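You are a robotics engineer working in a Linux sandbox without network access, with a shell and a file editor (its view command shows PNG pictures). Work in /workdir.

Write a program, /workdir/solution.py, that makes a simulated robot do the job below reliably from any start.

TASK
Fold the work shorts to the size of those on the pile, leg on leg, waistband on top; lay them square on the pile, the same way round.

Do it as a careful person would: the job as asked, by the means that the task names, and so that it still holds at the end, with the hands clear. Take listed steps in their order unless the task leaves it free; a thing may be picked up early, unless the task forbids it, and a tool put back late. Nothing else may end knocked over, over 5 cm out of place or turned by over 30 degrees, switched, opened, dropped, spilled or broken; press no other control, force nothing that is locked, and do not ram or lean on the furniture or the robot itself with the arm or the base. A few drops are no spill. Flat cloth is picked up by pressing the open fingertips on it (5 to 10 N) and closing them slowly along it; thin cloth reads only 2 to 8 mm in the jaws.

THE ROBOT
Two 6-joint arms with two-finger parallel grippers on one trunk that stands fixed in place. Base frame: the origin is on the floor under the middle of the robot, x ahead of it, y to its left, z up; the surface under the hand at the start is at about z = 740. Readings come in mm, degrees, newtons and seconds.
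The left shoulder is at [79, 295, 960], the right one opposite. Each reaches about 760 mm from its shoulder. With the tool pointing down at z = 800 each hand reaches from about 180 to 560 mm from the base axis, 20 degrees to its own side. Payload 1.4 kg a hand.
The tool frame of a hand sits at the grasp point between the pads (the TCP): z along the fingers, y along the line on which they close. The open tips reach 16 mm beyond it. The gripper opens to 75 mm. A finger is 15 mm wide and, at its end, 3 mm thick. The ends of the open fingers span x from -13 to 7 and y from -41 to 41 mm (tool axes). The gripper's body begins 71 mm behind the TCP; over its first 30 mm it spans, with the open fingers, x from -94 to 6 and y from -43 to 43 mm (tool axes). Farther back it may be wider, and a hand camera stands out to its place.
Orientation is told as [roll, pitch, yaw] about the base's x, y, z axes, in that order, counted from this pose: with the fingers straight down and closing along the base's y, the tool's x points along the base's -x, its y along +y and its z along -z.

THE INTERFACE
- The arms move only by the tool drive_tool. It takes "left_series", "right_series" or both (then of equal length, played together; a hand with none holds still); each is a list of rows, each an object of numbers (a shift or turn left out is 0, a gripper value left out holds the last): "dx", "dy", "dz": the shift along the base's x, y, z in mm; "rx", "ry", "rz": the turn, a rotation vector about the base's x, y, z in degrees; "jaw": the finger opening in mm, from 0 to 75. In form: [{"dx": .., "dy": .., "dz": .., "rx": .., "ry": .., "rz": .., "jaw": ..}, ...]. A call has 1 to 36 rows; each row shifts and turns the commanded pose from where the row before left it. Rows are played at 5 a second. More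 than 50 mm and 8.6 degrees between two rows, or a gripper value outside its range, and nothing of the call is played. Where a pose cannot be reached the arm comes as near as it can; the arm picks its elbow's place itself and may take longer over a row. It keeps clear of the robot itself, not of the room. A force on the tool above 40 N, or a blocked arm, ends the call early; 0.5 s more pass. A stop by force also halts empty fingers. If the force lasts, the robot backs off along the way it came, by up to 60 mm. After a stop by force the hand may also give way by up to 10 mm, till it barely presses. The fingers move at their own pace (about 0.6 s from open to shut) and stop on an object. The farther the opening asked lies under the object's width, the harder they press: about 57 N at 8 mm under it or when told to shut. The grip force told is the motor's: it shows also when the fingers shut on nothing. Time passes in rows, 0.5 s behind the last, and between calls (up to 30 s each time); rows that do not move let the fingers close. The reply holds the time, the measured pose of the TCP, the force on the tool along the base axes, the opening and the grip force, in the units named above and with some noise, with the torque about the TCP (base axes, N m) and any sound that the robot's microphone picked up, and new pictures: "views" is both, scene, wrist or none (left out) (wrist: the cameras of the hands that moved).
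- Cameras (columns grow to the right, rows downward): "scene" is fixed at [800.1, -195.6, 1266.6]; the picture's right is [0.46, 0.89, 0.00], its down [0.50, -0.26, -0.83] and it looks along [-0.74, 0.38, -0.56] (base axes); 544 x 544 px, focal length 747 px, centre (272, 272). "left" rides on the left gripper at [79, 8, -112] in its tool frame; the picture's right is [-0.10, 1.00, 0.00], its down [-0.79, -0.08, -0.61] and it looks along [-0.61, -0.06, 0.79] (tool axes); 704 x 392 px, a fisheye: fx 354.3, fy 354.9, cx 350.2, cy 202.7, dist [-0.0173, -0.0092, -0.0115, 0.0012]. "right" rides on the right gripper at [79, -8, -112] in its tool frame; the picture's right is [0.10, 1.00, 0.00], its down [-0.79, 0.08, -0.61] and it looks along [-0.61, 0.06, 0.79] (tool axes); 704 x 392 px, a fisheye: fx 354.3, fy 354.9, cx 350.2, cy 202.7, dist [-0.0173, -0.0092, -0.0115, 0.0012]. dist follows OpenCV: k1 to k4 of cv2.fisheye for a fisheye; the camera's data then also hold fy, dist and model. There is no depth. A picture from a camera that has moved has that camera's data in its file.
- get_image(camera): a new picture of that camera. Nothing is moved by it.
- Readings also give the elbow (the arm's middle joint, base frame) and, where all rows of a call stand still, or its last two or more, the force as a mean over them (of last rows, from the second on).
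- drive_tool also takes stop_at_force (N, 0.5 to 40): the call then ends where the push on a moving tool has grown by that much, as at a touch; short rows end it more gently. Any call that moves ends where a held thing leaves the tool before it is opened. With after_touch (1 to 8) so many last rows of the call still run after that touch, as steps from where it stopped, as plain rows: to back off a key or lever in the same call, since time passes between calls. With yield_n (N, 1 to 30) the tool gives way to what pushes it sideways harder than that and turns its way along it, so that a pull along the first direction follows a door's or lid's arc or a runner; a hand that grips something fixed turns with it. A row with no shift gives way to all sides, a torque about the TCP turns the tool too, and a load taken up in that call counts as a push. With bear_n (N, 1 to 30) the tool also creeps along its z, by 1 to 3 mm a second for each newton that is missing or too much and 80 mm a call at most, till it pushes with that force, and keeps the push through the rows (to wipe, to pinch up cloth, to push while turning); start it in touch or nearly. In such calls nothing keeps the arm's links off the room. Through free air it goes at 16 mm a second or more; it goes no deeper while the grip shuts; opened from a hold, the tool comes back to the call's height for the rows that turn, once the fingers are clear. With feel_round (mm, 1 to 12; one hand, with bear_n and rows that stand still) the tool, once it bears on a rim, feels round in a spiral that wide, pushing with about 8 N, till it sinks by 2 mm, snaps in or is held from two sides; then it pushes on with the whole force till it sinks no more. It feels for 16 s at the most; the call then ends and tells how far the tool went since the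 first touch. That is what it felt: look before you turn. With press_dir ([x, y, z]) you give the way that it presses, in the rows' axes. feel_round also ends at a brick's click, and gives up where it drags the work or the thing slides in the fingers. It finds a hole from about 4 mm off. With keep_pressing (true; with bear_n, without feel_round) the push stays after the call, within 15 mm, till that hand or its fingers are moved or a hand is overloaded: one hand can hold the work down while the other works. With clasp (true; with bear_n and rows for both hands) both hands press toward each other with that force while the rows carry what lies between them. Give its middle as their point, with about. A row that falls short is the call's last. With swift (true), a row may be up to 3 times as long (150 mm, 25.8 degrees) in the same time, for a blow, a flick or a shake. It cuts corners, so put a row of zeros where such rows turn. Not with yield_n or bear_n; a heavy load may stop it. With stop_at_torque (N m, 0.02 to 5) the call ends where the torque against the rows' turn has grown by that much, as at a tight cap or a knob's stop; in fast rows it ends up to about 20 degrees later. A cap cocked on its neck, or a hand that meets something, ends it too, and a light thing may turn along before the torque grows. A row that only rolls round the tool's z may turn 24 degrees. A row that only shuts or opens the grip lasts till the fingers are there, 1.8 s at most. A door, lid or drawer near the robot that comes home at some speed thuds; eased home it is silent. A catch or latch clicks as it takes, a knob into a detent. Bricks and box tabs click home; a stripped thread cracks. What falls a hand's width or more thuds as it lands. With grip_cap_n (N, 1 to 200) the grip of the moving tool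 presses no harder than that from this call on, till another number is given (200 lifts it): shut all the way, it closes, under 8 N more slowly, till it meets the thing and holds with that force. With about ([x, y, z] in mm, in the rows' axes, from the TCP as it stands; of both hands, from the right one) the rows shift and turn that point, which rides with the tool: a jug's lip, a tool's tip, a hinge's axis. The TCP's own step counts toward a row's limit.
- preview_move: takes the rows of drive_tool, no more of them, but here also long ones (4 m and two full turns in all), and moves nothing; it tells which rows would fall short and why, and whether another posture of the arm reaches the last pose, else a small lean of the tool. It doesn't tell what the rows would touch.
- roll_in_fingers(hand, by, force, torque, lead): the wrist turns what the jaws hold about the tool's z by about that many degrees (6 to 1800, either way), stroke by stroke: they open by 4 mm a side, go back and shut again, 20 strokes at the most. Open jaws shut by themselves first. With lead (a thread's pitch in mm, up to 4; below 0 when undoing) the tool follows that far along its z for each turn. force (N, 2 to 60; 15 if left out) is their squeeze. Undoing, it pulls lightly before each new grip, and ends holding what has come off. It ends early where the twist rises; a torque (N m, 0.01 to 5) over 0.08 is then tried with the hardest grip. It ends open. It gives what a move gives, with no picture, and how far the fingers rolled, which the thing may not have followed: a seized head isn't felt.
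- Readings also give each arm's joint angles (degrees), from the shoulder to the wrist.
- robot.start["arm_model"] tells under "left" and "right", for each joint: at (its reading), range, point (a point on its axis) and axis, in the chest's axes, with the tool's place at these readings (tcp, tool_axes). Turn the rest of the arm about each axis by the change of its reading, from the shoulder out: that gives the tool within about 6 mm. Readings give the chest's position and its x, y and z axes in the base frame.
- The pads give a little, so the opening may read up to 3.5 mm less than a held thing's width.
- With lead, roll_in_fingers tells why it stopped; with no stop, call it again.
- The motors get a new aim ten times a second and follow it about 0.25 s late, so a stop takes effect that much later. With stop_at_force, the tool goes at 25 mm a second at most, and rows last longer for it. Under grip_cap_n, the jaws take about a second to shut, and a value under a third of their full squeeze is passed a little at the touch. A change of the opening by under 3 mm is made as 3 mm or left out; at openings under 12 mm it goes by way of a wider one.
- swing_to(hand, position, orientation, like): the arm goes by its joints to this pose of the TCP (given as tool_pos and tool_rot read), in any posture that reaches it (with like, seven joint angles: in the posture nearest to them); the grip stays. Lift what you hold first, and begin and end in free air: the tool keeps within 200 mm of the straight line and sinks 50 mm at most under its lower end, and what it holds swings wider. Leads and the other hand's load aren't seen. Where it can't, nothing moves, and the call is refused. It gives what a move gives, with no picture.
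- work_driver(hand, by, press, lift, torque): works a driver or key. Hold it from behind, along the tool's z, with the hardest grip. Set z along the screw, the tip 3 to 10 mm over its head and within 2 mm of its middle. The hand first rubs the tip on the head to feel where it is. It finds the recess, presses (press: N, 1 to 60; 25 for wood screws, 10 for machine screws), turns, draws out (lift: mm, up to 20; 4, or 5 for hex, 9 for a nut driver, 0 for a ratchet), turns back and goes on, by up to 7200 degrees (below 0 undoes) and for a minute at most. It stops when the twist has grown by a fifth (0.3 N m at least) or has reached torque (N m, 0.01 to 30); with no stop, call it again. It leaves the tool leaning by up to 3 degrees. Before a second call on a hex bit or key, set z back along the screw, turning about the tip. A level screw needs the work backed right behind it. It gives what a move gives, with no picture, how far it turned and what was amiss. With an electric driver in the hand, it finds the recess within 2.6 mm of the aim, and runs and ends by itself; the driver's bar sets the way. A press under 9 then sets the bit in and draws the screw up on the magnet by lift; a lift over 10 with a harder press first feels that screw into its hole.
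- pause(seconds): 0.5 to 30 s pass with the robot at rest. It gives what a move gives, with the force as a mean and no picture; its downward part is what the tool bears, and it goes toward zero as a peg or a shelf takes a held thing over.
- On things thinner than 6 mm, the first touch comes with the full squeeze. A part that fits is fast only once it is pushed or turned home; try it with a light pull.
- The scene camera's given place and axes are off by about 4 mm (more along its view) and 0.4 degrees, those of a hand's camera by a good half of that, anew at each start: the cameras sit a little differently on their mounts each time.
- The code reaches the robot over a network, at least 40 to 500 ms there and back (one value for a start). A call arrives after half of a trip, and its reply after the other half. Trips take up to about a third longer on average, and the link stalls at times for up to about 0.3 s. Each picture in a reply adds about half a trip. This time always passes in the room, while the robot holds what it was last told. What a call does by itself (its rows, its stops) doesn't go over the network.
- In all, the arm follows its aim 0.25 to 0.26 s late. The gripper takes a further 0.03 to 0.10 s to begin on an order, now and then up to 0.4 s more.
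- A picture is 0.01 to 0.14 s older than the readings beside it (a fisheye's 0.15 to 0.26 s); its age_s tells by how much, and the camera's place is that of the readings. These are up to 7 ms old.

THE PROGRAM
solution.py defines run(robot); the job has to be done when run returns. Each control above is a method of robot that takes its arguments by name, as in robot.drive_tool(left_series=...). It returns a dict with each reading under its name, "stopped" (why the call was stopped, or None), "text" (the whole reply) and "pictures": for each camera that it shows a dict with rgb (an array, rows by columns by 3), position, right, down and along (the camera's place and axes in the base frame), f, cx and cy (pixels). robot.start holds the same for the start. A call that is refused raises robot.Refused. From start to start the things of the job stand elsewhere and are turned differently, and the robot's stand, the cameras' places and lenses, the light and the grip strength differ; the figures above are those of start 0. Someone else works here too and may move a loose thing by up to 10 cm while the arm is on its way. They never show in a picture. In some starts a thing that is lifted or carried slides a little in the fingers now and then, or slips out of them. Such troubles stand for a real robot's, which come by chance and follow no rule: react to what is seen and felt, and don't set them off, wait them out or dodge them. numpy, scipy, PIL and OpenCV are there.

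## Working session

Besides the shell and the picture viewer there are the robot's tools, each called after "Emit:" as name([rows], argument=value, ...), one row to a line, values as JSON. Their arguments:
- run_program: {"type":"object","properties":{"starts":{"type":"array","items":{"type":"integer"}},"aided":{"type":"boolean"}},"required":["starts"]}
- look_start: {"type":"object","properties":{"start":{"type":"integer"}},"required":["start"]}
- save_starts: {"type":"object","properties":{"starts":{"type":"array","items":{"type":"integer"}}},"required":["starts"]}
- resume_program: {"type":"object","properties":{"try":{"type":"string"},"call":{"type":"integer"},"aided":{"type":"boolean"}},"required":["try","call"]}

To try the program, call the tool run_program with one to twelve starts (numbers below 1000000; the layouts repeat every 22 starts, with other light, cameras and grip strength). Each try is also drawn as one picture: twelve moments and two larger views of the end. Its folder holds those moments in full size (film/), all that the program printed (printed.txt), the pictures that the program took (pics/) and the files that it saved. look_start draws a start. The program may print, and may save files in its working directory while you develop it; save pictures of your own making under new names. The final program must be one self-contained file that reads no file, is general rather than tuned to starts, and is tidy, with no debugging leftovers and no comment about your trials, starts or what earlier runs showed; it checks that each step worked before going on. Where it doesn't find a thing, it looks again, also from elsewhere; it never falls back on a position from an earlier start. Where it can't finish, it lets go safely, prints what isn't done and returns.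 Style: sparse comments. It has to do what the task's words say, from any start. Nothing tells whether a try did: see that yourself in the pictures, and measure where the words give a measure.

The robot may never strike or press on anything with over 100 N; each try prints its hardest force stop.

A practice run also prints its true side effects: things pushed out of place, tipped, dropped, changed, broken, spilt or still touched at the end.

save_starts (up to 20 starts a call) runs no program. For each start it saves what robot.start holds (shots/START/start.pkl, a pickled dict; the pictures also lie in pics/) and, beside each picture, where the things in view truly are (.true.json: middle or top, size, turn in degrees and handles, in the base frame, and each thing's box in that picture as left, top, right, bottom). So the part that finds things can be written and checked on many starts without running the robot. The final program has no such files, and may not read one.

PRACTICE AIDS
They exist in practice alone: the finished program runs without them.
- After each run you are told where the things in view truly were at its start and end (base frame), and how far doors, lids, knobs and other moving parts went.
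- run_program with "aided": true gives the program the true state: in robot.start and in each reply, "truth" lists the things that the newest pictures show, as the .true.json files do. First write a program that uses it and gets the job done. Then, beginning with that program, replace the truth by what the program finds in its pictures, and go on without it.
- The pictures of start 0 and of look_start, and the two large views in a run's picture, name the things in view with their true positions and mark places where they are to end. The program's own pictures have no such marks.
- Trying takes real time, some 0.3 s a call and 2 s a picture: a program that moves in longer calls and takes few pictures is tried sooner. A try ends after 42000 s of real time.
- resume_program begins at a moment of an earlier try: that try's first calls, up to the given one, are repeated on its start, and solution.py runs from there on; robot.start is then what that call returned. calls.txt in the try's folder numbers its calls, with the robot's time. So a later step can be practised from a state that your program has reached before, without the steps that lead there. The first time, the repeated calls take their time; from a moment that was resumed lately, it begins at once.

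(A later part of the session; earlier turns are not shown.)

View /workdir/tmp/a.png

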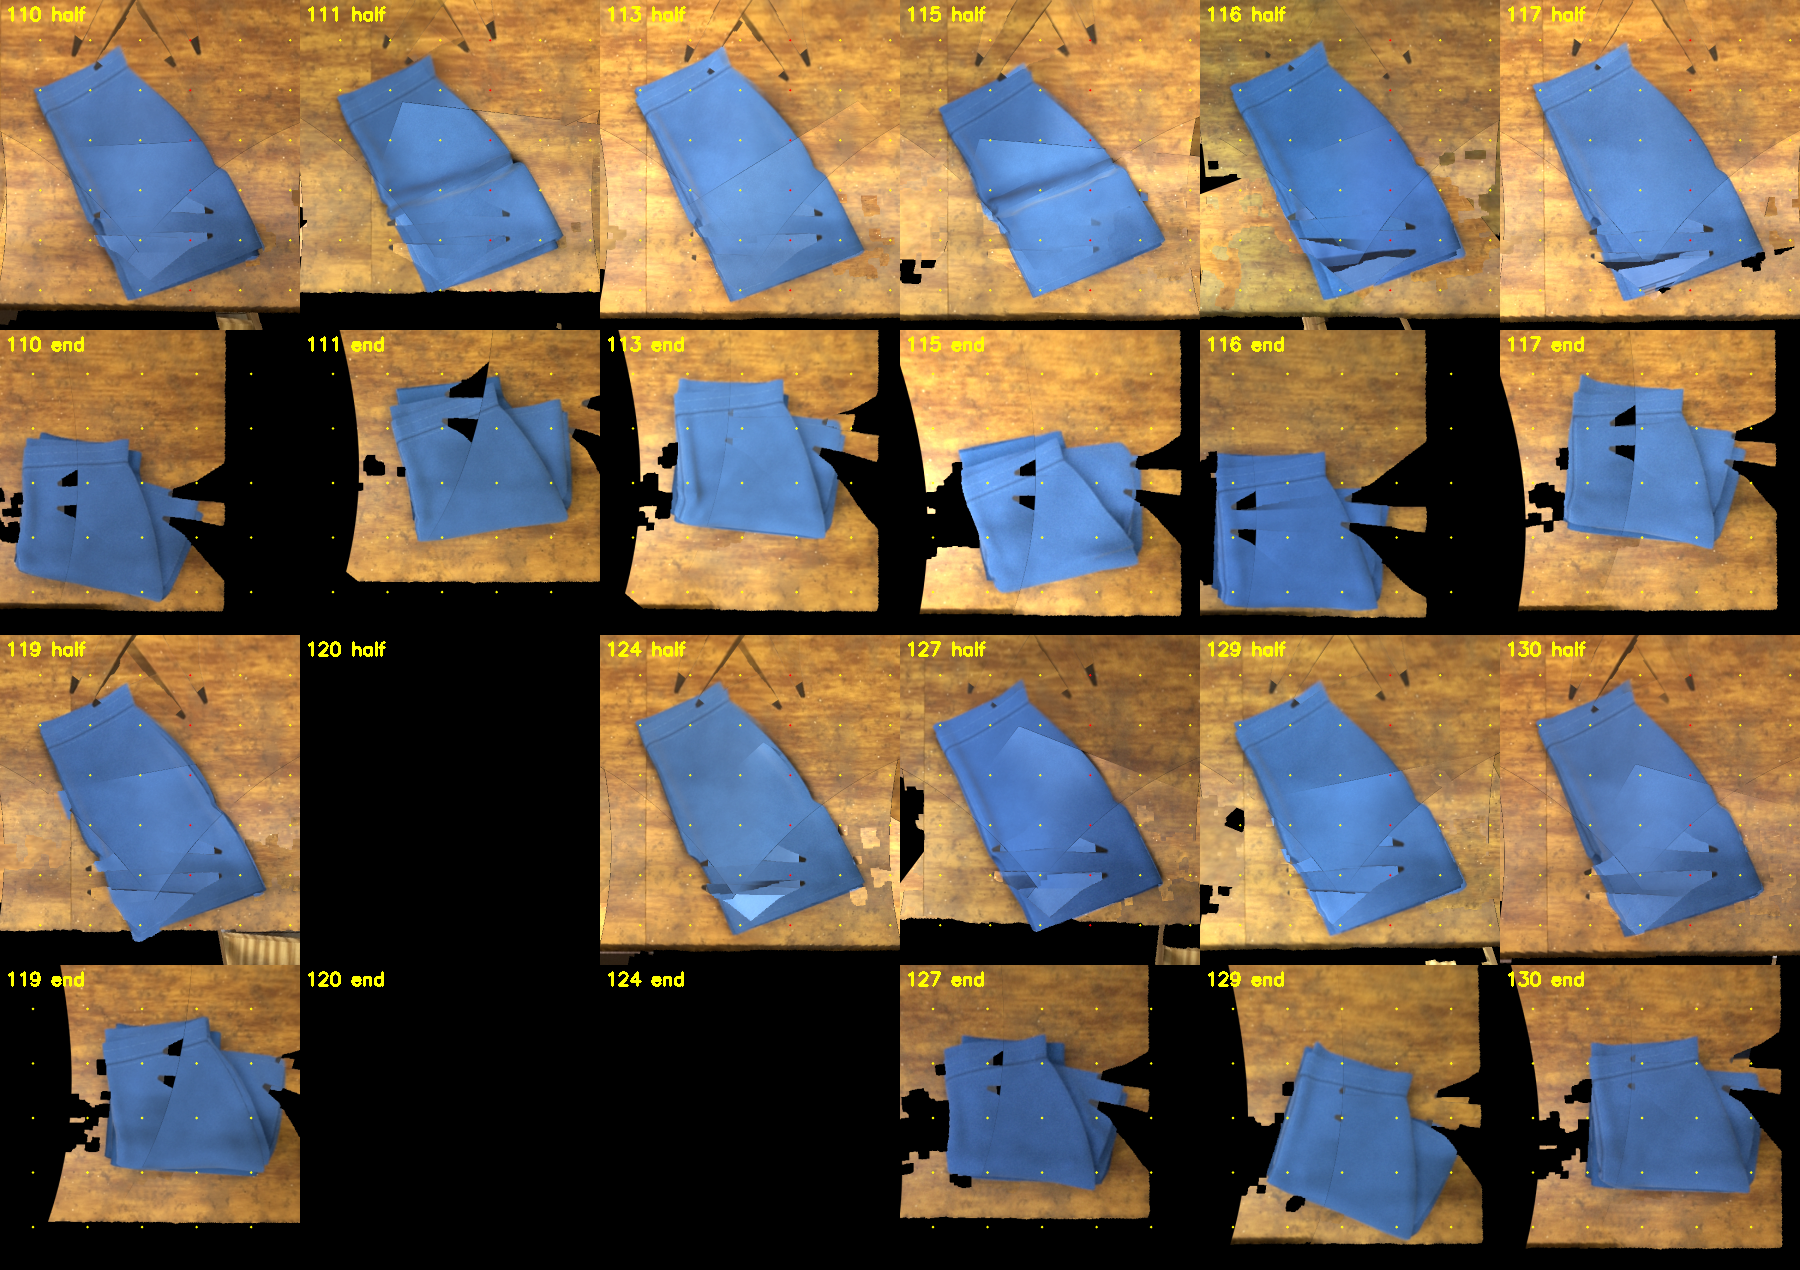

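```bash
cd /workdir && ls && wc -l src/*.py exp.py && cat src/a_head.py src/b_arm.py
```

```text
devlib.py
dry.py
ends.py
exp.py
exp_013.py
exp_019.py
exp_C.py
geo.py
kin.py
mk.sh
mont.py
off.py
pics
rep.sh
runs
sheet.py
shots
solution.py
src
src_v1
src_v2
src_v3
start0
t1.py
t10.py
t11.py
t12.py
t13.py
t14.py
t15.py
t16.py
t17.py
t18.py
t19.py
t2.py
t20.py
t21.py
t22.py
t23.py
t3.py
t4.py
t5.py
t6.py
t7.py
t8.py
t9.py
tmp
   59 src/a_head.py
  254 src/b_arm.py
  197 src/c_vision.py
  132 src/d_shape.py
   67 src/dev.py
  376 src/e_job.py
   29 exp.py
 1114 total
"""Folds the work shorts leg on leg, then across, and lays them on the pile."""
import cv2
import numpy as np
from scipy import ndimage
from scipy.optimize import least_squares, minimize
from scipy.spatial import cKDTree
from scipy.spatial.transform import Rotation

HANDS = ("left", "right")
TABLE = 740.0
TIP = 16.0
OPEN = 75.0
DOWN = np.diag([-1.0, 1.0, -1.0])
UP = np.array([0.0, 0.0, 1.0])


class Trouble(Exception):
    """The job cannot go on."""


class Again(Trouble):
    """A step came to nothing and left the hands empty; it may be begun anew."""


def turn(vector):
    return cv2.Rodrigues(np.radians(np.asarray(vector, float)))[0]


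def turn_vector(matrix):
    return np.degrees(Rotation.from_matrix(matrix).as_rotvec())


def aim(yaw=0.0, lean=0.0, roll=0.0):
    """Tool axes: fingers leaning out toward yaw; the tips stay level unless rolled."""
    angles = np.stack(np.broadcast_arrays(yaw, roll, np.negative(lean)), axis=-1)
    return Rotation.from_euler("ZXY", angles, degrees=True).as_matrix() @ DOWN


def angles_of(axes):
    yaw, roll, back = Rotation.from_matrix(axes @ DOWN).as_euler("ZXY", True)
    return np.array([yaw, -back, roll])


def spin(angle):
    return turn([0, 0, angle])[:2, :2]


def heading(vector):
    return np.degrees(np.arctan2(vector[1], vector[0]))


def wrap(angle):
    return (angle + 180) % 360 - 180


def raised(poses, rise):
    return {hand: (place + rise * UP, axes) for hand, (place, axes) in poses.items()}


class Arm:
    """Kinematics of one arm; places are those of the point between the fingertips."""

    JOINTS = [0, 1, 3, 4, 5, 6]
    SQUARE = np.array([0.0, 0.0, 90.0, 90.0, 90.0, 0.0])
    STIFFNESS = np.radians([80.0, 80.0, 80.0, 10.0, 10.0, 10.0])
    DEAD_BAND = np.array([0.35, 0.65, 0.85, 0.6, 0.6, 0.6])

    def __init__(self, hand, start):
        model = start["arm_model"][hand]
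        origin, axes = np.array(start["chest position"]), np.array(start["chest axes"])
        self.hand = hand
        self.limits = np.array(model["range"])[self.JOINTS].T + [[2], [-2]]
        self.zero = np.array(model["at"])[self.JOINTS]
        self.points = origin + np.array(model["point"])[self.JOINTS] @ axes
        self.axes = np.array(model["axis"])[self.JOINTS] @ axes
        self.axes /= np.linalg.norm(self.axes, axis=1, keepdims=True)
        self.tool = Rotation.from_matrix((np.array(model["tool_axes"]) @ axes).T).as_matrix()
        self.tip = origin + np.array(model["tcp"]) @ axes + TIP * self.tool[:, 2]
        self.tip, self.tool, self.points, self.axes = self.links(self.SQUARE)
        self.zero = self.SQUARE
        self.base = self.points[0, :2]
        self.offsets = np.zeros(6)
        self.wall = -np.inf
        self.read(start)
        self.reset()

    def read(self, reply):
        self.q = np.array(reply[self.hand + "_joint angles"])[self.JOINTS]
        axes = Rotation.from_euler("xyz", reply[self.hand + "_tool_rot"], degrees=True).as_matrix() @ DOWN
        self.reading = reply[self.hand + "_tool_pos"] + TIP * axes[:, 2], axes
        self.width = reply[self.hand + "_width"]

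    def reset(self):
        self.goal, self.command, self.lead = self.q.copy(), self.q.copy(), np.zeros(6)
        self.push = np.zeros(3)

    def links(self, q):
        rot, shift, points, axes = np.eye(3), np.zeros(3), [], []
        for point, axis, angle in zip(self.points, self.axes, q - self.zero):
            points.append(rot @ point + shift)
            axes.append(rot @ axis)
            step = turn(axis * angle)
            shift = shift + rot @ (point - step @ point)
            rot = rot @ step
        return rot @ self.tip + shift, rot @ self.tool, np.array(points), np.array(axes)

    def chain(self, q):
        tip, tool, points, axes = self.links(q)
        return tip, tool, np.vstack([np.cross(axes, tip - points).T, axes.T])

    def true_chain(self, q):
        return self.chain(q + self.offsets)

    def pose(self):
        return self.true_chain(self.q)[:2]

    def aimed(self):
        return self.true_chain(self.goal)[:2]

    def touched(self, height):
        """Corrects the joint offsets by the knowledge that the fingertips rest at this height."""
        tip, tool, jacobian = self.true_chain(self.q)
        slope = np.radians(jacobian[2])
        miss = height + max(-7 * tool[2, 0], 13 * tool[2, 0]) - tip[2]
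        self.offsets = self.offsets + slope * np.clip(miss, -20, 20) / (slope @ slope + 16)

    def solve(self, place, axes):
        """Joint readings for each of these tool axes at a place, and the room left to their limits."""
        shoulder, elbow, wrist = self.points[1:4]
        cross = np.r_[self.points[5, :2], self.points[4, 2]]
        turned = np.reshape(axes, (-1, 3, 3)) @ self.tool.T
        x, y, z = (place + turned @ (cross - self.tip) - np.r_[self.base, shoulder[2]]).T
        sweep = np.degrees(np.arctan2(y, x))
        local = Rotation.from_rotvec(np.outer(-sweep, UP), True) * Rotation.from_matrix(turned)
        pitch, side, twist = local.as_euler("YXZ", True).T
        drop = (wrist - cross)[2] * np.exp(1j * np.radians(pitch))
        span = z + 1j * (np.hypot(x, y) + self.base[0] - shoulder[0]) + drop
        upper, fore = [v[2] + 1j * v[0] for v in (elbow - shoulder, wrist - elbow)]
        a, b, c = abs(upper), abs(fore), np.abs(span)
        lift = np.degrees(np.angle(span / upper) - np.arccos(np.clip((a * a + c * c - b * b) / (2 * a * c), -1, 1)))
        bend = np.degrees(np.angle(span / fore) + np.arccos(np.clip((b * b + c * c - a * a) / (2 * b * c), -1, 1)))
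        q = self.SQUARE - self.offsets + np.c_[sweep * self.axes[0, 2], lift, bend - lift, pitch - bend,
                                               side * self.axes[4, 0], twist * self.axes[5, 2]]
        to_wall = self.base[1] + y + np.minimum(drop.imag * np.sin(np.radians(sweep)), 0) - self.wall
        return q, np.c_[q - self.limits[0], self.limits[1] - q, (a + b - 1 - c) / 2, c - 60, (to_wall - 100) / 3].min(axis=1)

    @staticmethod
    def hand_balls(place, axes, width):
        half = width / 2
        balls = np.array([[84, 0, -144, 26], [-42, 0, -178, 42], [-42, 0, -130, 40]] + [
            [x, side * y, z, r] for side in (1, -1)
            for x, y, z, r in ([-5, 30 + 0.45 * half, -85, 20], [-78, 35 + 0.7 * half, -90, 14], [-4, half, -12, 18])])
        return place + balls[:, :3] @ np.swapaxes(axes, -1, -2), balls[:, 3], balls[:, 2] < -50

    def clearance(self, place, axes, width):
        """Room between the hand and the robot's beam, the arm's foot or the table."""
        centres, radii, high = self.hand_balls(place, axes, width)
        beam = np.linalg.norm(np.maximum(np.abs(centres - [0, 0, 829]) - [160, 440, 39], 0), axis=-1)
        foot = np.linalg.norm(centres[..., :2] - self.base, axis=-1) - np.where(centres[..., 2] > 850, 85, 0)
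        table = np.where(high, centres[..., 2] - TABLE + 8, np.inf)
        return np.min(np.min([beam, foot, table], axis=0) - radii, axis=-1)

    def balls(self, q, width):
        tip, tool, points, _ = self.links(q)
        centres, radii, _ = self.hand_balls(tip, tool, width)
        bones = np.linspace(points[1:4], points[2:5], 8).reshape(-1, 3)
        return np.vstack([centres, bones]), np.r_[radii, np.full(len(bones), 38)]

    def poses_like(self, place, yaw, lean, roll=0.0, width=0.0, costs=(1.0, 1.0, 1.0), rise=0.0):
        """Reachable tool axes at this place with their costs, nearest to the given angles first."""
        steps = np.arange(-60, 61, 4.0), np.arange(-40, 81, 3.0) - 3 * round(lean / 3) + 1, np.arange(-48, 49, 6.0)
        more = np.stack(np.meshgrid(*[s if c else [0.0] for s, c in zip(steps, costs)]), axis=-1).reshape(-1, 3)
        axes = aim(*(more + [yaw, lean, roll]).T)
        cost = np.linalg.norm(more * costs, axis=1)
        for spot in (place, place + rise * UP)[:1 + bool(rise)]:
            good = (self.solve(spot, axes)[1] > 5) & (self.clearance(spot, axes, width) > 8)
            axes, cost = axes[good], cost[good]
            if not len(cost):
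                raise Trouble(f"the {self.hand} hand cannot reach {np.round(place)}")
        order = np.argsort(cost)
        return axes[order], cost[order]

    def pose_like(self, place, *angles, **options):
        place = np.asarray(place, float)
        return place, self.poses_like(place, *angles, **options)[0][0]

    def joints_for(self, place, axes):
        q, room = self.solve(np.asarray(place, float), axes)
        if room[0] < 0:
            raise Trouble(f"the {self.hand} hand cannot reach {np.round(place)}")
        return q[0]

    def row_to(self, q, push):
        """The row that takes the joints to q, led through their friction and pushing with a force."""
        if np.any(q != self.goal):
            self.lead = np.clip(self.lead + 3 * (q - self.goal), -self.DEAD_BAND, self.DEAD_BAND)
        command = q + self.lead + self.chain(q)[2][:3].T @ push / 1000 / self.STIFFNESS
        (p0, r0, _), (p1, r1, _) = self.chain(self.command), self.chain(command)
        self.goal, self.command, self.push = q, command, push
        return np.r_[p1 - TIP * r1[:, 2] - p0 + TIP * r0[:, 2], turn_vector(r1 @ r0.T)]


class Body:
    def __init__(self, robot):
        self.robot = robot
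        self.arms = {hand: Arm(hand, robot.start) for hand in HANDS}
        self.reply = robot.start

    def gap(self, joints, width=0.0):
        """Room between the two arms at these joint readings."""
        (a, size_a), (b, size_b) = [self.arms[hand].balls(joints[hand], width) for hand in HANDS]
        return np.min(np.linalg.norm(a[:, None] - b, axis=2) - size_a[:, None] - size_b)

    def pair_like(self, left, right, **options):
        """Poses near two wishes (place and angles); the left hand turns as far as the room between the arms needs."""
        pose = self.arms["right"].pose_like(*right, **options)
        beside = self.arms["right"].joints_for(*pose)
        choices = self.arms["left"].poses_like(*left, **options)[0][:600]
        roomy = (axes for axes, q in zip(choices, self.arms["left"].solve(left[0], choices)[0])
                 if self.gap({"left": q, "right": beside}) > 54)
        return {"left": (left[0], next(roomy, choices[0])), "right": pose}

    def drive(self, series, **options):
        self.reply = self.robot.drive_tool(**{hand + "_series": rows for hand, rows in series.items()}, **options)
        for arm in self.arms.values():
            arm.read(self.reply)
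        done = not self.reply["stopped"] and "out of reach" not in self.reply["text"]
        if not done:
            for hand in series:
                self.arms[hand].reset()
        return done

    def send(self, paths, push, jaw=None, views="none", rest=0):
        """Drives joint paths of equal length; tells whether they ran to their end."""
        steps = {}
        for hand, path in paths.items():
            arm = self.arms[hand]
            forces = np.linspace(arm.push, push[hand], len(path) + 1)[1:]
            steps[hand] = np.array([arm.row_to(q, force) for q, force in zip(path, forces)])
        sizes = [np.maximum(np.linalg.norm(s[:, :3], axis=1) / 49, np.linalg.norm(s[:, 3:], axis=1) / 8.5)
                 for s in steps.values()]
        parts = np.maximum(np.ceil(np.max(sizes, axis=0)), 1).astype(int)
        series = {}
        for hand, rows in steps.items():
            rows = np.vstack([np.repeat(rows / parts[:, None], parts, axis=0), np.zeros((rest, 6))])
            series[hand] = [dict(zip(("dx", "dy", "dz", "rx", "ry", "rz"), row)) for row in rows.tolist()]
            if jaw is not None:
                series[hand][0]["jaw"] = float(jaw)
        total = parts.sum() + rest
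        return all(self.drive({hand: rows[i:i + 36] for hand, rows in series.items()},
                              views=views if i + 36 >= total else "none") for i in range(0, total, 36))

    def play(self, paths, push=None, **options):
        """Plays joint paths to their end while the hands' push goes over to the given force."""
        if any(self.arms[hand].true_chain(q)[0][2] < TABLE - 12 for hand, path in paths.items() for q in path):
            raise Trouble("a planned move would run into the table")
        push = {hand: self.arms[hand].push if push is None else push for hand in paths}
        for _ in range(3):
            if self.send(paths, push, **options):
                return
            if self.reply["stopped"] and "left the tool" not in self.reply["stopped"]:
                raise Trouble(self.reply["stopped"])
            away = sum(np.abs(np.array(path) - self.arms[hand].q).sum(axis=1) for hand, path in paths.items())
            paths = {hand: path[min(away.argmin() + 1, len(path) - 1):] for hand, path in paths.items()}
        raise Trouble("the arms fall short of a planned move")

    def move(self, *stages, step=25.0, **options):
        """Straight moves of the fingertips through stages, each a dict of hand: (place, axes)."""
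        paths = {hand: [arm.goal] for hand, arm in self.arms.items() if any(hand in stage for stage in stages)}
        for stage in stages:
            legs, count = {}, 1
            for hand, path in paths.items():
                arm = self.arms[hand]
                end = arm.joints_for(*stage[hand]) if hand in stage else path[-1]
                (p0, r0, _), (p1, r1, _) = arm.true_chain(path[-1]), arm.true_chain(end)
                legs[hand] = np.r_[path[-1], p0], np.r_[end, p1]
                count = max(count, int(max(np.linalg.norm(p1 - p0) / step, np.linalg.norm(turn_vector(r1 @ r0.T)) / 6.5)) + 1)
            for hand, leg in legs.items():
                for state in np.linspace(*leg, count + 1)[1:]:
                    q, room = self.arms[hand].solve(state[6:], self.arms[hand].true_chain(state[:6])[1])
                    paths[hand].append(q[0] if room[0] >= 0 else state[:6])
        self.play({hand: path[1:] for hand, path in paths.items()}, **options)

    def swing(self, goals, **options):
        """A move by the joints, for free air."""
        ends = {hand: self.arms[hand].joints_for(*pose) for hand, pose in goals.items()}
        count = 1
        for hand, end in ends.items():
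            arm = self.arms[hand]
            poses = [arm.chain(q) for q in np.linspace(arm.goal, end, 5)]
            for a, b in zip(poses, poses[1:]):
                size = max(np.linalg.norm(b[0] - a[0]) / 42, np.linalg.norm(turn_vector(b[1] @ a[1].T)) / 7.5)
                count = max(count, int(4 * size) + 1)
        self.play({h: np.linspace(self.arms[h].goal, end, count + 1)[1:] for h, end in ends.items()}, **options)

    def settle(self, hands, within=3.0):
        """Leads joints that friction has left short of their goal the rest of the way."""
        arms = [self.arms[hand] for hand in hands]
        if all(np.linalg.norm(arm.pose()[0] - arm.aimed()[0]) < within for arm in arms):
            return
        for arm in arms:
            short = arm.goal - arm.q
            wanted = np.where(short * arm.lead > 0, arm.lead + short, 0.8 * np.sign(short) * arm.DEAD_BAND)
            arm.lead = np.where(np.abs(short) > 0.2, wanted, arm.lead)
        self.play({arm.hand: [arm.goal] for arm in arms})

    def press(self, hands, force):
        self.play({hand: [self.arms[hand].goal] * 3 for hand in hands}, push=-force * UP)

    def jaws(self, hands, widths):
        self.drive({hand: [{"jaw": float(width)} for width in widths] for hand in hands})
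```

```bash
cd /workdir && cat src/c_vision.py src/d_shape.py
```

```text
class Shot:
    """A picture with its camera; a hand's camera is kept relative to the tool."""

    def __init__(self, picture, arm=None):
        self.rgb, self.lens, self.arm = picture["rgb"], picture, arm
        self.axes = Rotation.from_matrix(np.array([picture["right"], picture["down"], picture["along"]]).T).as_matrix()
        self.place = np.array(picture["position"], float)
        if arm:
            tip, tool = arm.reading
            self.q = arm.q.copy()
            self.mount = tool.T @ (self.place - tip), tool.T @ self.axes
            self.place, self.axes = self.expected()
        red, green, blue = np.moveaxis(cv2.GaussianBlur(self.rgb.astype(np.float32), (0, 0), 0.8), -1, 0)
        hue = (blue - red) / (blue + red + 25)
        self.cloth = (hue > 0.13) & (green > red + 3)
        self.wood = (hue < -0.25) & (red > green + 8)
        self.bare = (hue < -0.1) & (red > blue + 22) & (red > green + 5) | self.wood
        self.hue = hue

    def expected(self):
        tip, tool = self.arm.links(self.q + self.arm.offsets)[:2]
        return tip + tool @ self.mount[0], tool @ self.mount[1]

    def bent(self, angle):
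        return angle * np.polyval(np.r_[self.lens["dist"][::-1], 1], angle ** 2)

    def pixels(self, points):
        lens, local = self.lens, (points - self.place) @ self.axes
        if "dist" in lens:
            radius = np.hypot(local[..., 0], local[..., 1]) + 1e-9
            angle = np.arctan2(radius, local[..., 2])
            scale = np.where(angle < 1.02, self.bent(angle), 9) / radius
        else:
            scale = 1 / np.maximum(local[..., 2], 1)
        return local[..., :2] * scale[..., None] * [lens["f"], lens.get("fy", lens["f"])] + [lens["cx"], lens["cy"]] - 0.5

    def from_above(self, layer, grid, height):
        maps = self.pixels(np.dstack([grid, np.full(grid.shape[:2], height)])).astype(np.float32)
        return cv2.remap(layer.astype(np.float32), np.clip(maps, -9, 2000), None, cv2.INTER_LINEAR)

    def find_marks(self):
        """Grain marks of the table, as rays in the camera's axes."""
        rise = self.place[2] - TABLE
        cell = np.clip(1.2 * rise / self.lens["f"], 0.6, 1.3)
        side = np.arange(-1, 1, cell / min(2.6 * rise, 750)) * min(2.6 * rise, 750)
        grid = np.dstack(np.meshgrid(side, side, indexing="ij")) + self.place[:2]
        wood = self.from_above(ndimage.binary_closing(self.wood, iterations=2), grid, TABLE) > 0.99
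        wood = cv2.erode(wood.astype(np.float32), np.ones((7, 7)))
        self.rays, self.looks = np.zeros((0, 3)), np.zeros((0, 128), np.float32)
        if wood.sum() < 900:
            return
        x, y, w, h = cv2.boundingRect(wood.astype(np.uint8))
        grid, wood = grid[y:y + h, x:x + w], wood[y:y + h, x:x + w]
        shade = np.log(self.from_above(self.rgb[..., :2].mean(axis=2), grid, TABLE) + 10)
        grain = (shade - cv2.GaussianBlur(shade * wood, (0, 0), 14 / cell) / (cv2.GaussianBlur(wood, (0, 0), 14 / cell) + 1e-6)) * wood
        grain = np.clip(128 + 500 * grain, 0, 255).astype(np.uint8)
        keys, looks = cv2.SIFT_create(1500, contrastThreshold=0.02).detectAndCompute(grain, cv2.erode(wood, np.ones((9, 9))).astype(np.uint8))
        if keys:
            spots = np.array([key.pt[::-1] for key in keys]) * cell + grid[0, 0]
            rays = (np.c_[spots, np.full(len(spots), TABLE)] - self.place) @ self.axes
            self.rays, self.looks = rays / np.linalg.norm(rays, axis=1, keepdims=True), looks


def on_table(rays, place, axes, height=TABLE):
    rays = rays @ axes.T
    return place + rays * ((height - place[2]) / np.minimum(rays[:, 2:], -0.02))


def shared_marks(a, b):
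    if min(len(a.rays), len(b.rays)) < 8:
        return None
    spots_a, spots_b = (on_table(s.rays, s.place, s.axes)[:, :2] for s in (a, b))
    unlike = (a.looks ** 2).sum(1)[:, None] + (b.looks ** 2).sum(1) - 2 * a.looks @ b.looks.T
    best = unlike.argmin(axis=1)
    two = np.partition(unlike, 1, axis=1)[:, :2]
    i = np.flatnonzero((two[:, 0] < 0.72 * two[:, 1]) & (np.linalg.norm(spots_a - spots_b[best], axis=1) < 200))
    i = i[np.unique(np.round(spots_b[best[i]]), axis=0, return_index=True)[1]]
    if len(i) < 8:
        return None
    _, agree = cv2.estimateAffine2D(spots_a[i], spots_b[best[i]], ransacReprojThreshold=6.0)
    i = i[agree.ravel() > 0]
    if len(i) < 8:
        return None
    i = i[::len(i) // 40 + 1]
    return a.rays[i], b.rays[best[i]]


def mark_terms(shot, rays):
    """Where the rays meet the table, how that changes with the camera's pose, and a pixel's size there."""
    spots = on_table(rays, shot.place, shot.axes)
    reach = spots - shot.place
    slide = np.zeros((len(rays), 2, 3))
    slide[:, :, :2], slide[:, :, 2] = np.eye(2), -reach[:, :2] / reach[:, 2:]
    change = np.concatenate([slide, np.radians(np.cross(reach[:, None], slide))], axis=2)
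    return spots[:, :2], change, (reach ** 2).sum(axis=1) / -reach[:, 2] / shot.lens["f"]


def adjust(shots, links, leeway):
    """Fits these shots' poses and their arms' joint offsets, so that shared marks coincide."""
    arms = list({shot.arm.hand: shot.arm for shot in shots if shot.arm}.values())
    column = {id(thing): slice(6 * i, 6 * i + 6) for i, thing in enumerate(shots + arms)}
    told = {id(shot): (shot.place, shot.axes) for shot in shots}
    before = {id(arm): arm.offsets for arm in arms}
    size = 6 * len(column)
    for scale in (60, 20, 6, 2, 1, 1):
        normal, pull = np.zeros((size, size)), np.zeros(size)

        def add(miss, *parts):
            parts = [(column[id(thing)], jac) for thing, jac in parts if id(thing) in column]
            for i, first in parts:
                pull[i] += first.T @ miss
                for j, second in parts:
                    normal[i, j] += first.T @ second

        for a, b, rays_a, rays_b in links:
            (spots_a, jac_a, pixel_a), (spots_b, jac_b, pixel_b) = mark_terms(a, rays_a), mark_terms(b, rays_b)
            weight = 1 / np.hypot(np.hypot(pixel_a, pixel_b), np.linalg.norm(spots_a - spots_b, axis=1) / scale)
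            weight = 1.5 * np.repeat(weight, 2)[:, None]
            add((spots_a - spots_b).ravel() * weight[:, 0], (a, jac_a.reshape(-1, 6) * weight), (b, -jac_b.reshape(-1, 6) * weight))
        trust = np.diag([1 / 3, 1 / 3, 1 / 3, 2.5, 2.5, 2.5])
        for shot in shots:
            place, axes = shot.expected() if shot.arm else told[id(shot)]
            parts = [(shot, trust)]
            if shot.arm:
                _, _, points, joints = shot.arm.links(shot.q + shot.arm.offsets)
                parts.append((shot.arm, -trust @ np.vstack([np.radians(np.cross(joints, place - points).T), joints.T])))
            add(trust @ np.r_[shot.place - place, turn_vector(shot.axes @ axes.T)], *parts)
        for arm in arms:
            add((arm.offsets - before[id(arm)]) / leeway, (arm, np.diag(1 / leeway)))
        step = -np.linalg.solve(normal, pull)
        for shot in shots:
            change = step[column[id(shot)]]
            shot.place, shot.axes = shot.place + change[:3], turn(change[3:]) @ shot.axes
        for arm in arms:
            arm.offsets = arm.offsets + step[column[id(arm)]]


class Eyes:
    """Ties all pictures, and with them both arms, to the grain of the table."""

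    def __init__(self, body):
        self.body, self.anchors = body, []

    def shots(self, reply=None):
        shots = [Shot(picture, self.body.arms.get(name)) for name, picture in (reply or self.body.reply)["pictures"].items()]
        for shot in shots:
            shot.find_marks()
        return shots

    def calibrate(self, shots):
        pairs = [(a, b, shared_marks(a, b)) for i, a in enumerate(shots) for b in shots[:i]]
        links = [(a, b, *marks) for a, b, marks in pairs if marks]
        adjust(shots, links, np.array([1.0, 2.0, 2.5, 4.0, 2.0, 2.0]))
        self.anchors = [shot for shot in shots if sum(len(link[2]) for link in links if shot in link[:2]) > 40]
        self.rest = {hand: arm.offsets for hand, arm in self.body.arms.items()}

    def locate(self, shot):
        pairs = [(other, shared_marks(shot, other)) for other in self.anchors]
        links = [(shot, other, *marks) for other, marks in pairs if marks]
        shot.marks = sum(len(link[2]) for link in links)
        if shot.arm:
            shot.arm.offsets = self.rest[shot.arm.hand]
        adjust([shot], links, np.array([0.6, 0.8, 1.0, 1.0, 1.0, 1.0]))
        return shot


CELL = 2.0
GRID = np.dstack(np.meshgrid(np.arange(60, 950, CELL), np.arange(-950, 700, CELL), indexing="ij"))


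def cloth_map(shots, height=TABLE + 4):
    """For each cell of the table, how blue it looks, and whether it was seen at all."""
    votes, total = np.zeros(GRID.shape[:2]), np.zeros(GRID.shape[:2])
    for shot in shots:
        clear = cv2.morphologyEx((shot.cloth | shot.bare).astype(np.uint8), cv2.MORPH_CLOSE, np.ones((7, 7)))
        clear = cv2.erode(cv2.morphologyEx(clear, cv2.MORPH_OPEN, np.ones((9, 9))), np.ones((5, 5)))
        layers = shot.from_above(np.dstack([clear * np.clip((shot.hue + 0.08) / 0.3, -1, 1), clear]), GRID, height)
        rise = shot.place[2] - height
        far = ((GRID - shot.place[:2]) ** 2).sum(axis=2) + rise ** 2
        weight = (rise ** 2 / far) ** 3 * (shot.lens["f"] / max(rise, 250)) ** 2
        votes += weight * layers[..., 0]
        total += weight * layers[..., 1]
    seen = total > 0.004
    return np.where(seen, votes / np.maximum(total, 1e-9), 0), seen


def table_end(shots):
    """The y at which the wood ends on the right; a wall may stand there."""
    grid = GRID[100:370:3, GRID[0, :, 1] < -500]
    steps = 0
    for shot in shots:
        hue, seen = np.moveaxis(shot.from_above(np.dstack([shot.hue, shot.hue < -0.03]), grid, TABLE), -1, 0)
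        hue, seen = ndimage.uniform_filter1d(hue, 7), ndimage.minimum_filter1d(seen, 7) > 0.99
        steps = steps + (np.clip(hue[:, :-8] - hue[:, 8:], -0.1, 0.1) * seen[:, :-8] * seen[:, 8:]).sum(axis=0)
    return grid[0, 4 + np.argmax(ndimage.gaussian_filter1d(steps, 3)), 1] if steps.max() > 7 else -np.inf


def border(piece, bare):
    return GRID[(piece & ndimage.binary_dilation(bare)) | (bare & ndimage.binary_dilation(piece))]


def patches(blue, seen):
    """Each piece of cloth, largest first: its cells, and the seen points of its outline."""
    mask = (blue > 0).astype(np.uint8)
    cores, count = ndimage.label(cv2.distanceTransform(mask, cv2.DIST_L2, 5) > 35 / CELL)
    if not count:
        return []
    away, nearest = ndimage.distance_transform_edt(cores == 0, return_indices=True)
    owner = cores[tuple(nearest)] * mask * (away < 70 / CELL)
    found = [(GRID[owner == label], border(owner == label, seen & (blue <= 0))) for label in range(1, count + 1)]
    return sorted(found, key=lambda piece: -len(piece[0]))


class Frame:
    """Axes on the table: u runs toward the waistband, v to its left."""

    def __init__(self, origin, yaw):
        self.origin, self.yaw = np.array(origin, float), float(yaw)

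    def world(self, points):
        return self.origin + np.asarray(points, float) @ spin(self.yaw).T

    def local(self, points):
        return (np.asarray(points, float)[..., :2] - self.origin) @ spin(self.yaw)

    def at(self, u, v, height=0.0):
        return np.r_[self.world([u, v]), TABLE + height]


class Shorts:
    """The shorts lying open; the frame starts midway between the hems."""

    def __init__(self, cells, rim):
        centre, tree, few = cells.mean(axis=0), cKDTree(rim), rim[::4]

        def lopsided(x):
            frame = Frame(centre + spin(x[0]) @ [0, x[1]], x[0])
            return tree.query(frame.world(frame.local(few) * [1, -1]))[0]

        yaw = min(np.arange(-90, 90, 3.0), key=lambda a: np.minimum(lopsided([a, 0]), 30).mean())
        best = minimize(lambda x: np.log1p((lopsided(x) / 3) ** 2).mean(), [yaw, 0], method="Nelder-Mead",
                        options={"initial_simplex": [[yaw, 0], [yaw + 2, 0], [yaw, 6]], "xatol": 0.05}).x
        frame = Frame(centre + spin(best[0]) @ [0, best[1]], best[0])
        u, v = frame.local(cells).T
        if u[np.abs(v) < 10].mean() < 0:
            frame.yaw = wrap(frame.yaw + 180)
        u, v = frame.local(rim).T
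        hem = np.median(u[(u < u.min() + 25) & (np.abs(v) > 60)])
        middle = u[np.abs(v) < 5] - hem
        self.frame = Frame(frame.world([hem, 0]), frame.yaw)
        self.rim = self.frame.local(rim)
        self.length = np.median(u[(u > u.max() - 30) & (np.abs(v) < 120)]) - hem
        self.crotch = middle.min() if len(middle) else np.nan
        self.even = np.mean(lopsided(best) < 8)
        rows = [(u, np.abs(self.rim[np.abs(self.rim[:, 0] - u) < 6, 1])) for u in np.arange(15, self.length - 12, 10)]
        self.sides = np.array([(u, np.median(v[v > v.max() - 25])) for u, v in rows if len(v)])

    def half_width(self, u):
        return np.interp(u, *self.sides.T)

    def between_legs(self, u):
        """Middle and width of the gap between the legs."""
        v = self.rim[(np.abs(self.rim[:, 0] - u) < 8) & (np.abs(self.rim[:, 1]) < 100), 1]
        return (v.mean(), 2 * v.std()) if len(v) > 8 else (0.0, 0.0)


def fit_outline(outline, rim, frame):
    """The frame near the given one that lays a known outline on the seen rim, and the share that fits."""
    tree, rim = cKDTree(outline), rim[::3]
    x = np.r_[frame.origin, frame.yaw]
    for scale in (25, 4):
        fit = least_squares(lambda x: tree.query(Frame(x[:2], x[2]).local(rim))[0], x, loss="cauchy",
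                            f_scale=scale, x_scale=[1, 1, 0.2], max_nfev=40)
        x = fit.x
    return Frame(x[:2], x[2]), np.mean(fit.fun < 15)


class Pile:
    """The pile as folded shorts; the frame starts where the cross fold meets the centre seam."""

    def __init__(self, shorts, shots, centre):
        self.shorts, self.width = shorts, shorts.half_width(0)
        self.frame, self.length, self.height = Frame(centre, 0), 0.58 * shorts.length, TABLE + 20
        sights = self.sights(shots, centre)
        self.share = self.cover = 0.0
        if len(sights[0]) < 100:
            return

        def misses(x):
            self.length, self.height = x[3:]
            self.frame = Frame(Frame(x[:2], x[2]).world([-self.length / 2, self.width / 2]), wrap(x[2]))
            return self.beyond(self.rim(sights, self.height))

        def fit(x, leeway, scale):
            return least_squares(misses, x, bounds=(x - leeway, x + leeway), loss="cauchy", f_scale=scale,
                                 x_scale=[1, 1, 0.3, 1, 1], max_nfev=40)

        seeds = [np.r_[centre, yaw, self.length, self.height] for yaw in range(-180, 180, 45)]
        rough = min((fit(seed, [120, 120, 40, 5, 1], 12) for seed in seeds), key=lambda result: result.cost)
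        best = fit(rough.x, [30, 30, 15, 40, 40], 3)
        close = np.abs(misses(best.x)) < 10
        self.centre, self.share = best.x[:2], close.mean()
        around = heading((self.rim(sights, self.height)[close] - self.centre).T)
        self.cover = len(np.unique(around // 10)) / 36

    def sights(self, shots, centre):
        """Points of the cloth's rim near a place, each with the camera that saw it."""
        points, cameras = [], []
        for shot in shots:
            blue, seen = cloth_map([shot], self.height)
            rim = border(blue > 0, seen & (blue <= 0))
            rim = rim[np.linalg.norm(rim - centre, axis=1) < 250][::3]
            points.append(np.c_[rim, np.full(len(rim), self.height)])
            cameras.append(np.tile(shot.place, (len(rim), 1)))
        return np.vstack(points), np.vstack(cameras)

    @staticmethod
    def rim(sights, height):
        points, cameras = sights
        return (cameras + (points - cameras) * (height - cameras[:, 2:]) / (points - cameras)[:, 2:])[:, :2]

    def beyond(self, points):
        """How far points lie outside the pile's outline."""
        u, v = self.frame.local(points).T
        legs = self.shorts.length - self.length
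        return np.minimum(np.max([-u, u - self.length, v, -v - self.shorts.half_width(legs + u)], axis=0),
                          np.max([-u, u - legs, v, -v - self.shorts.half_width(legs - u)], axis=0))
```

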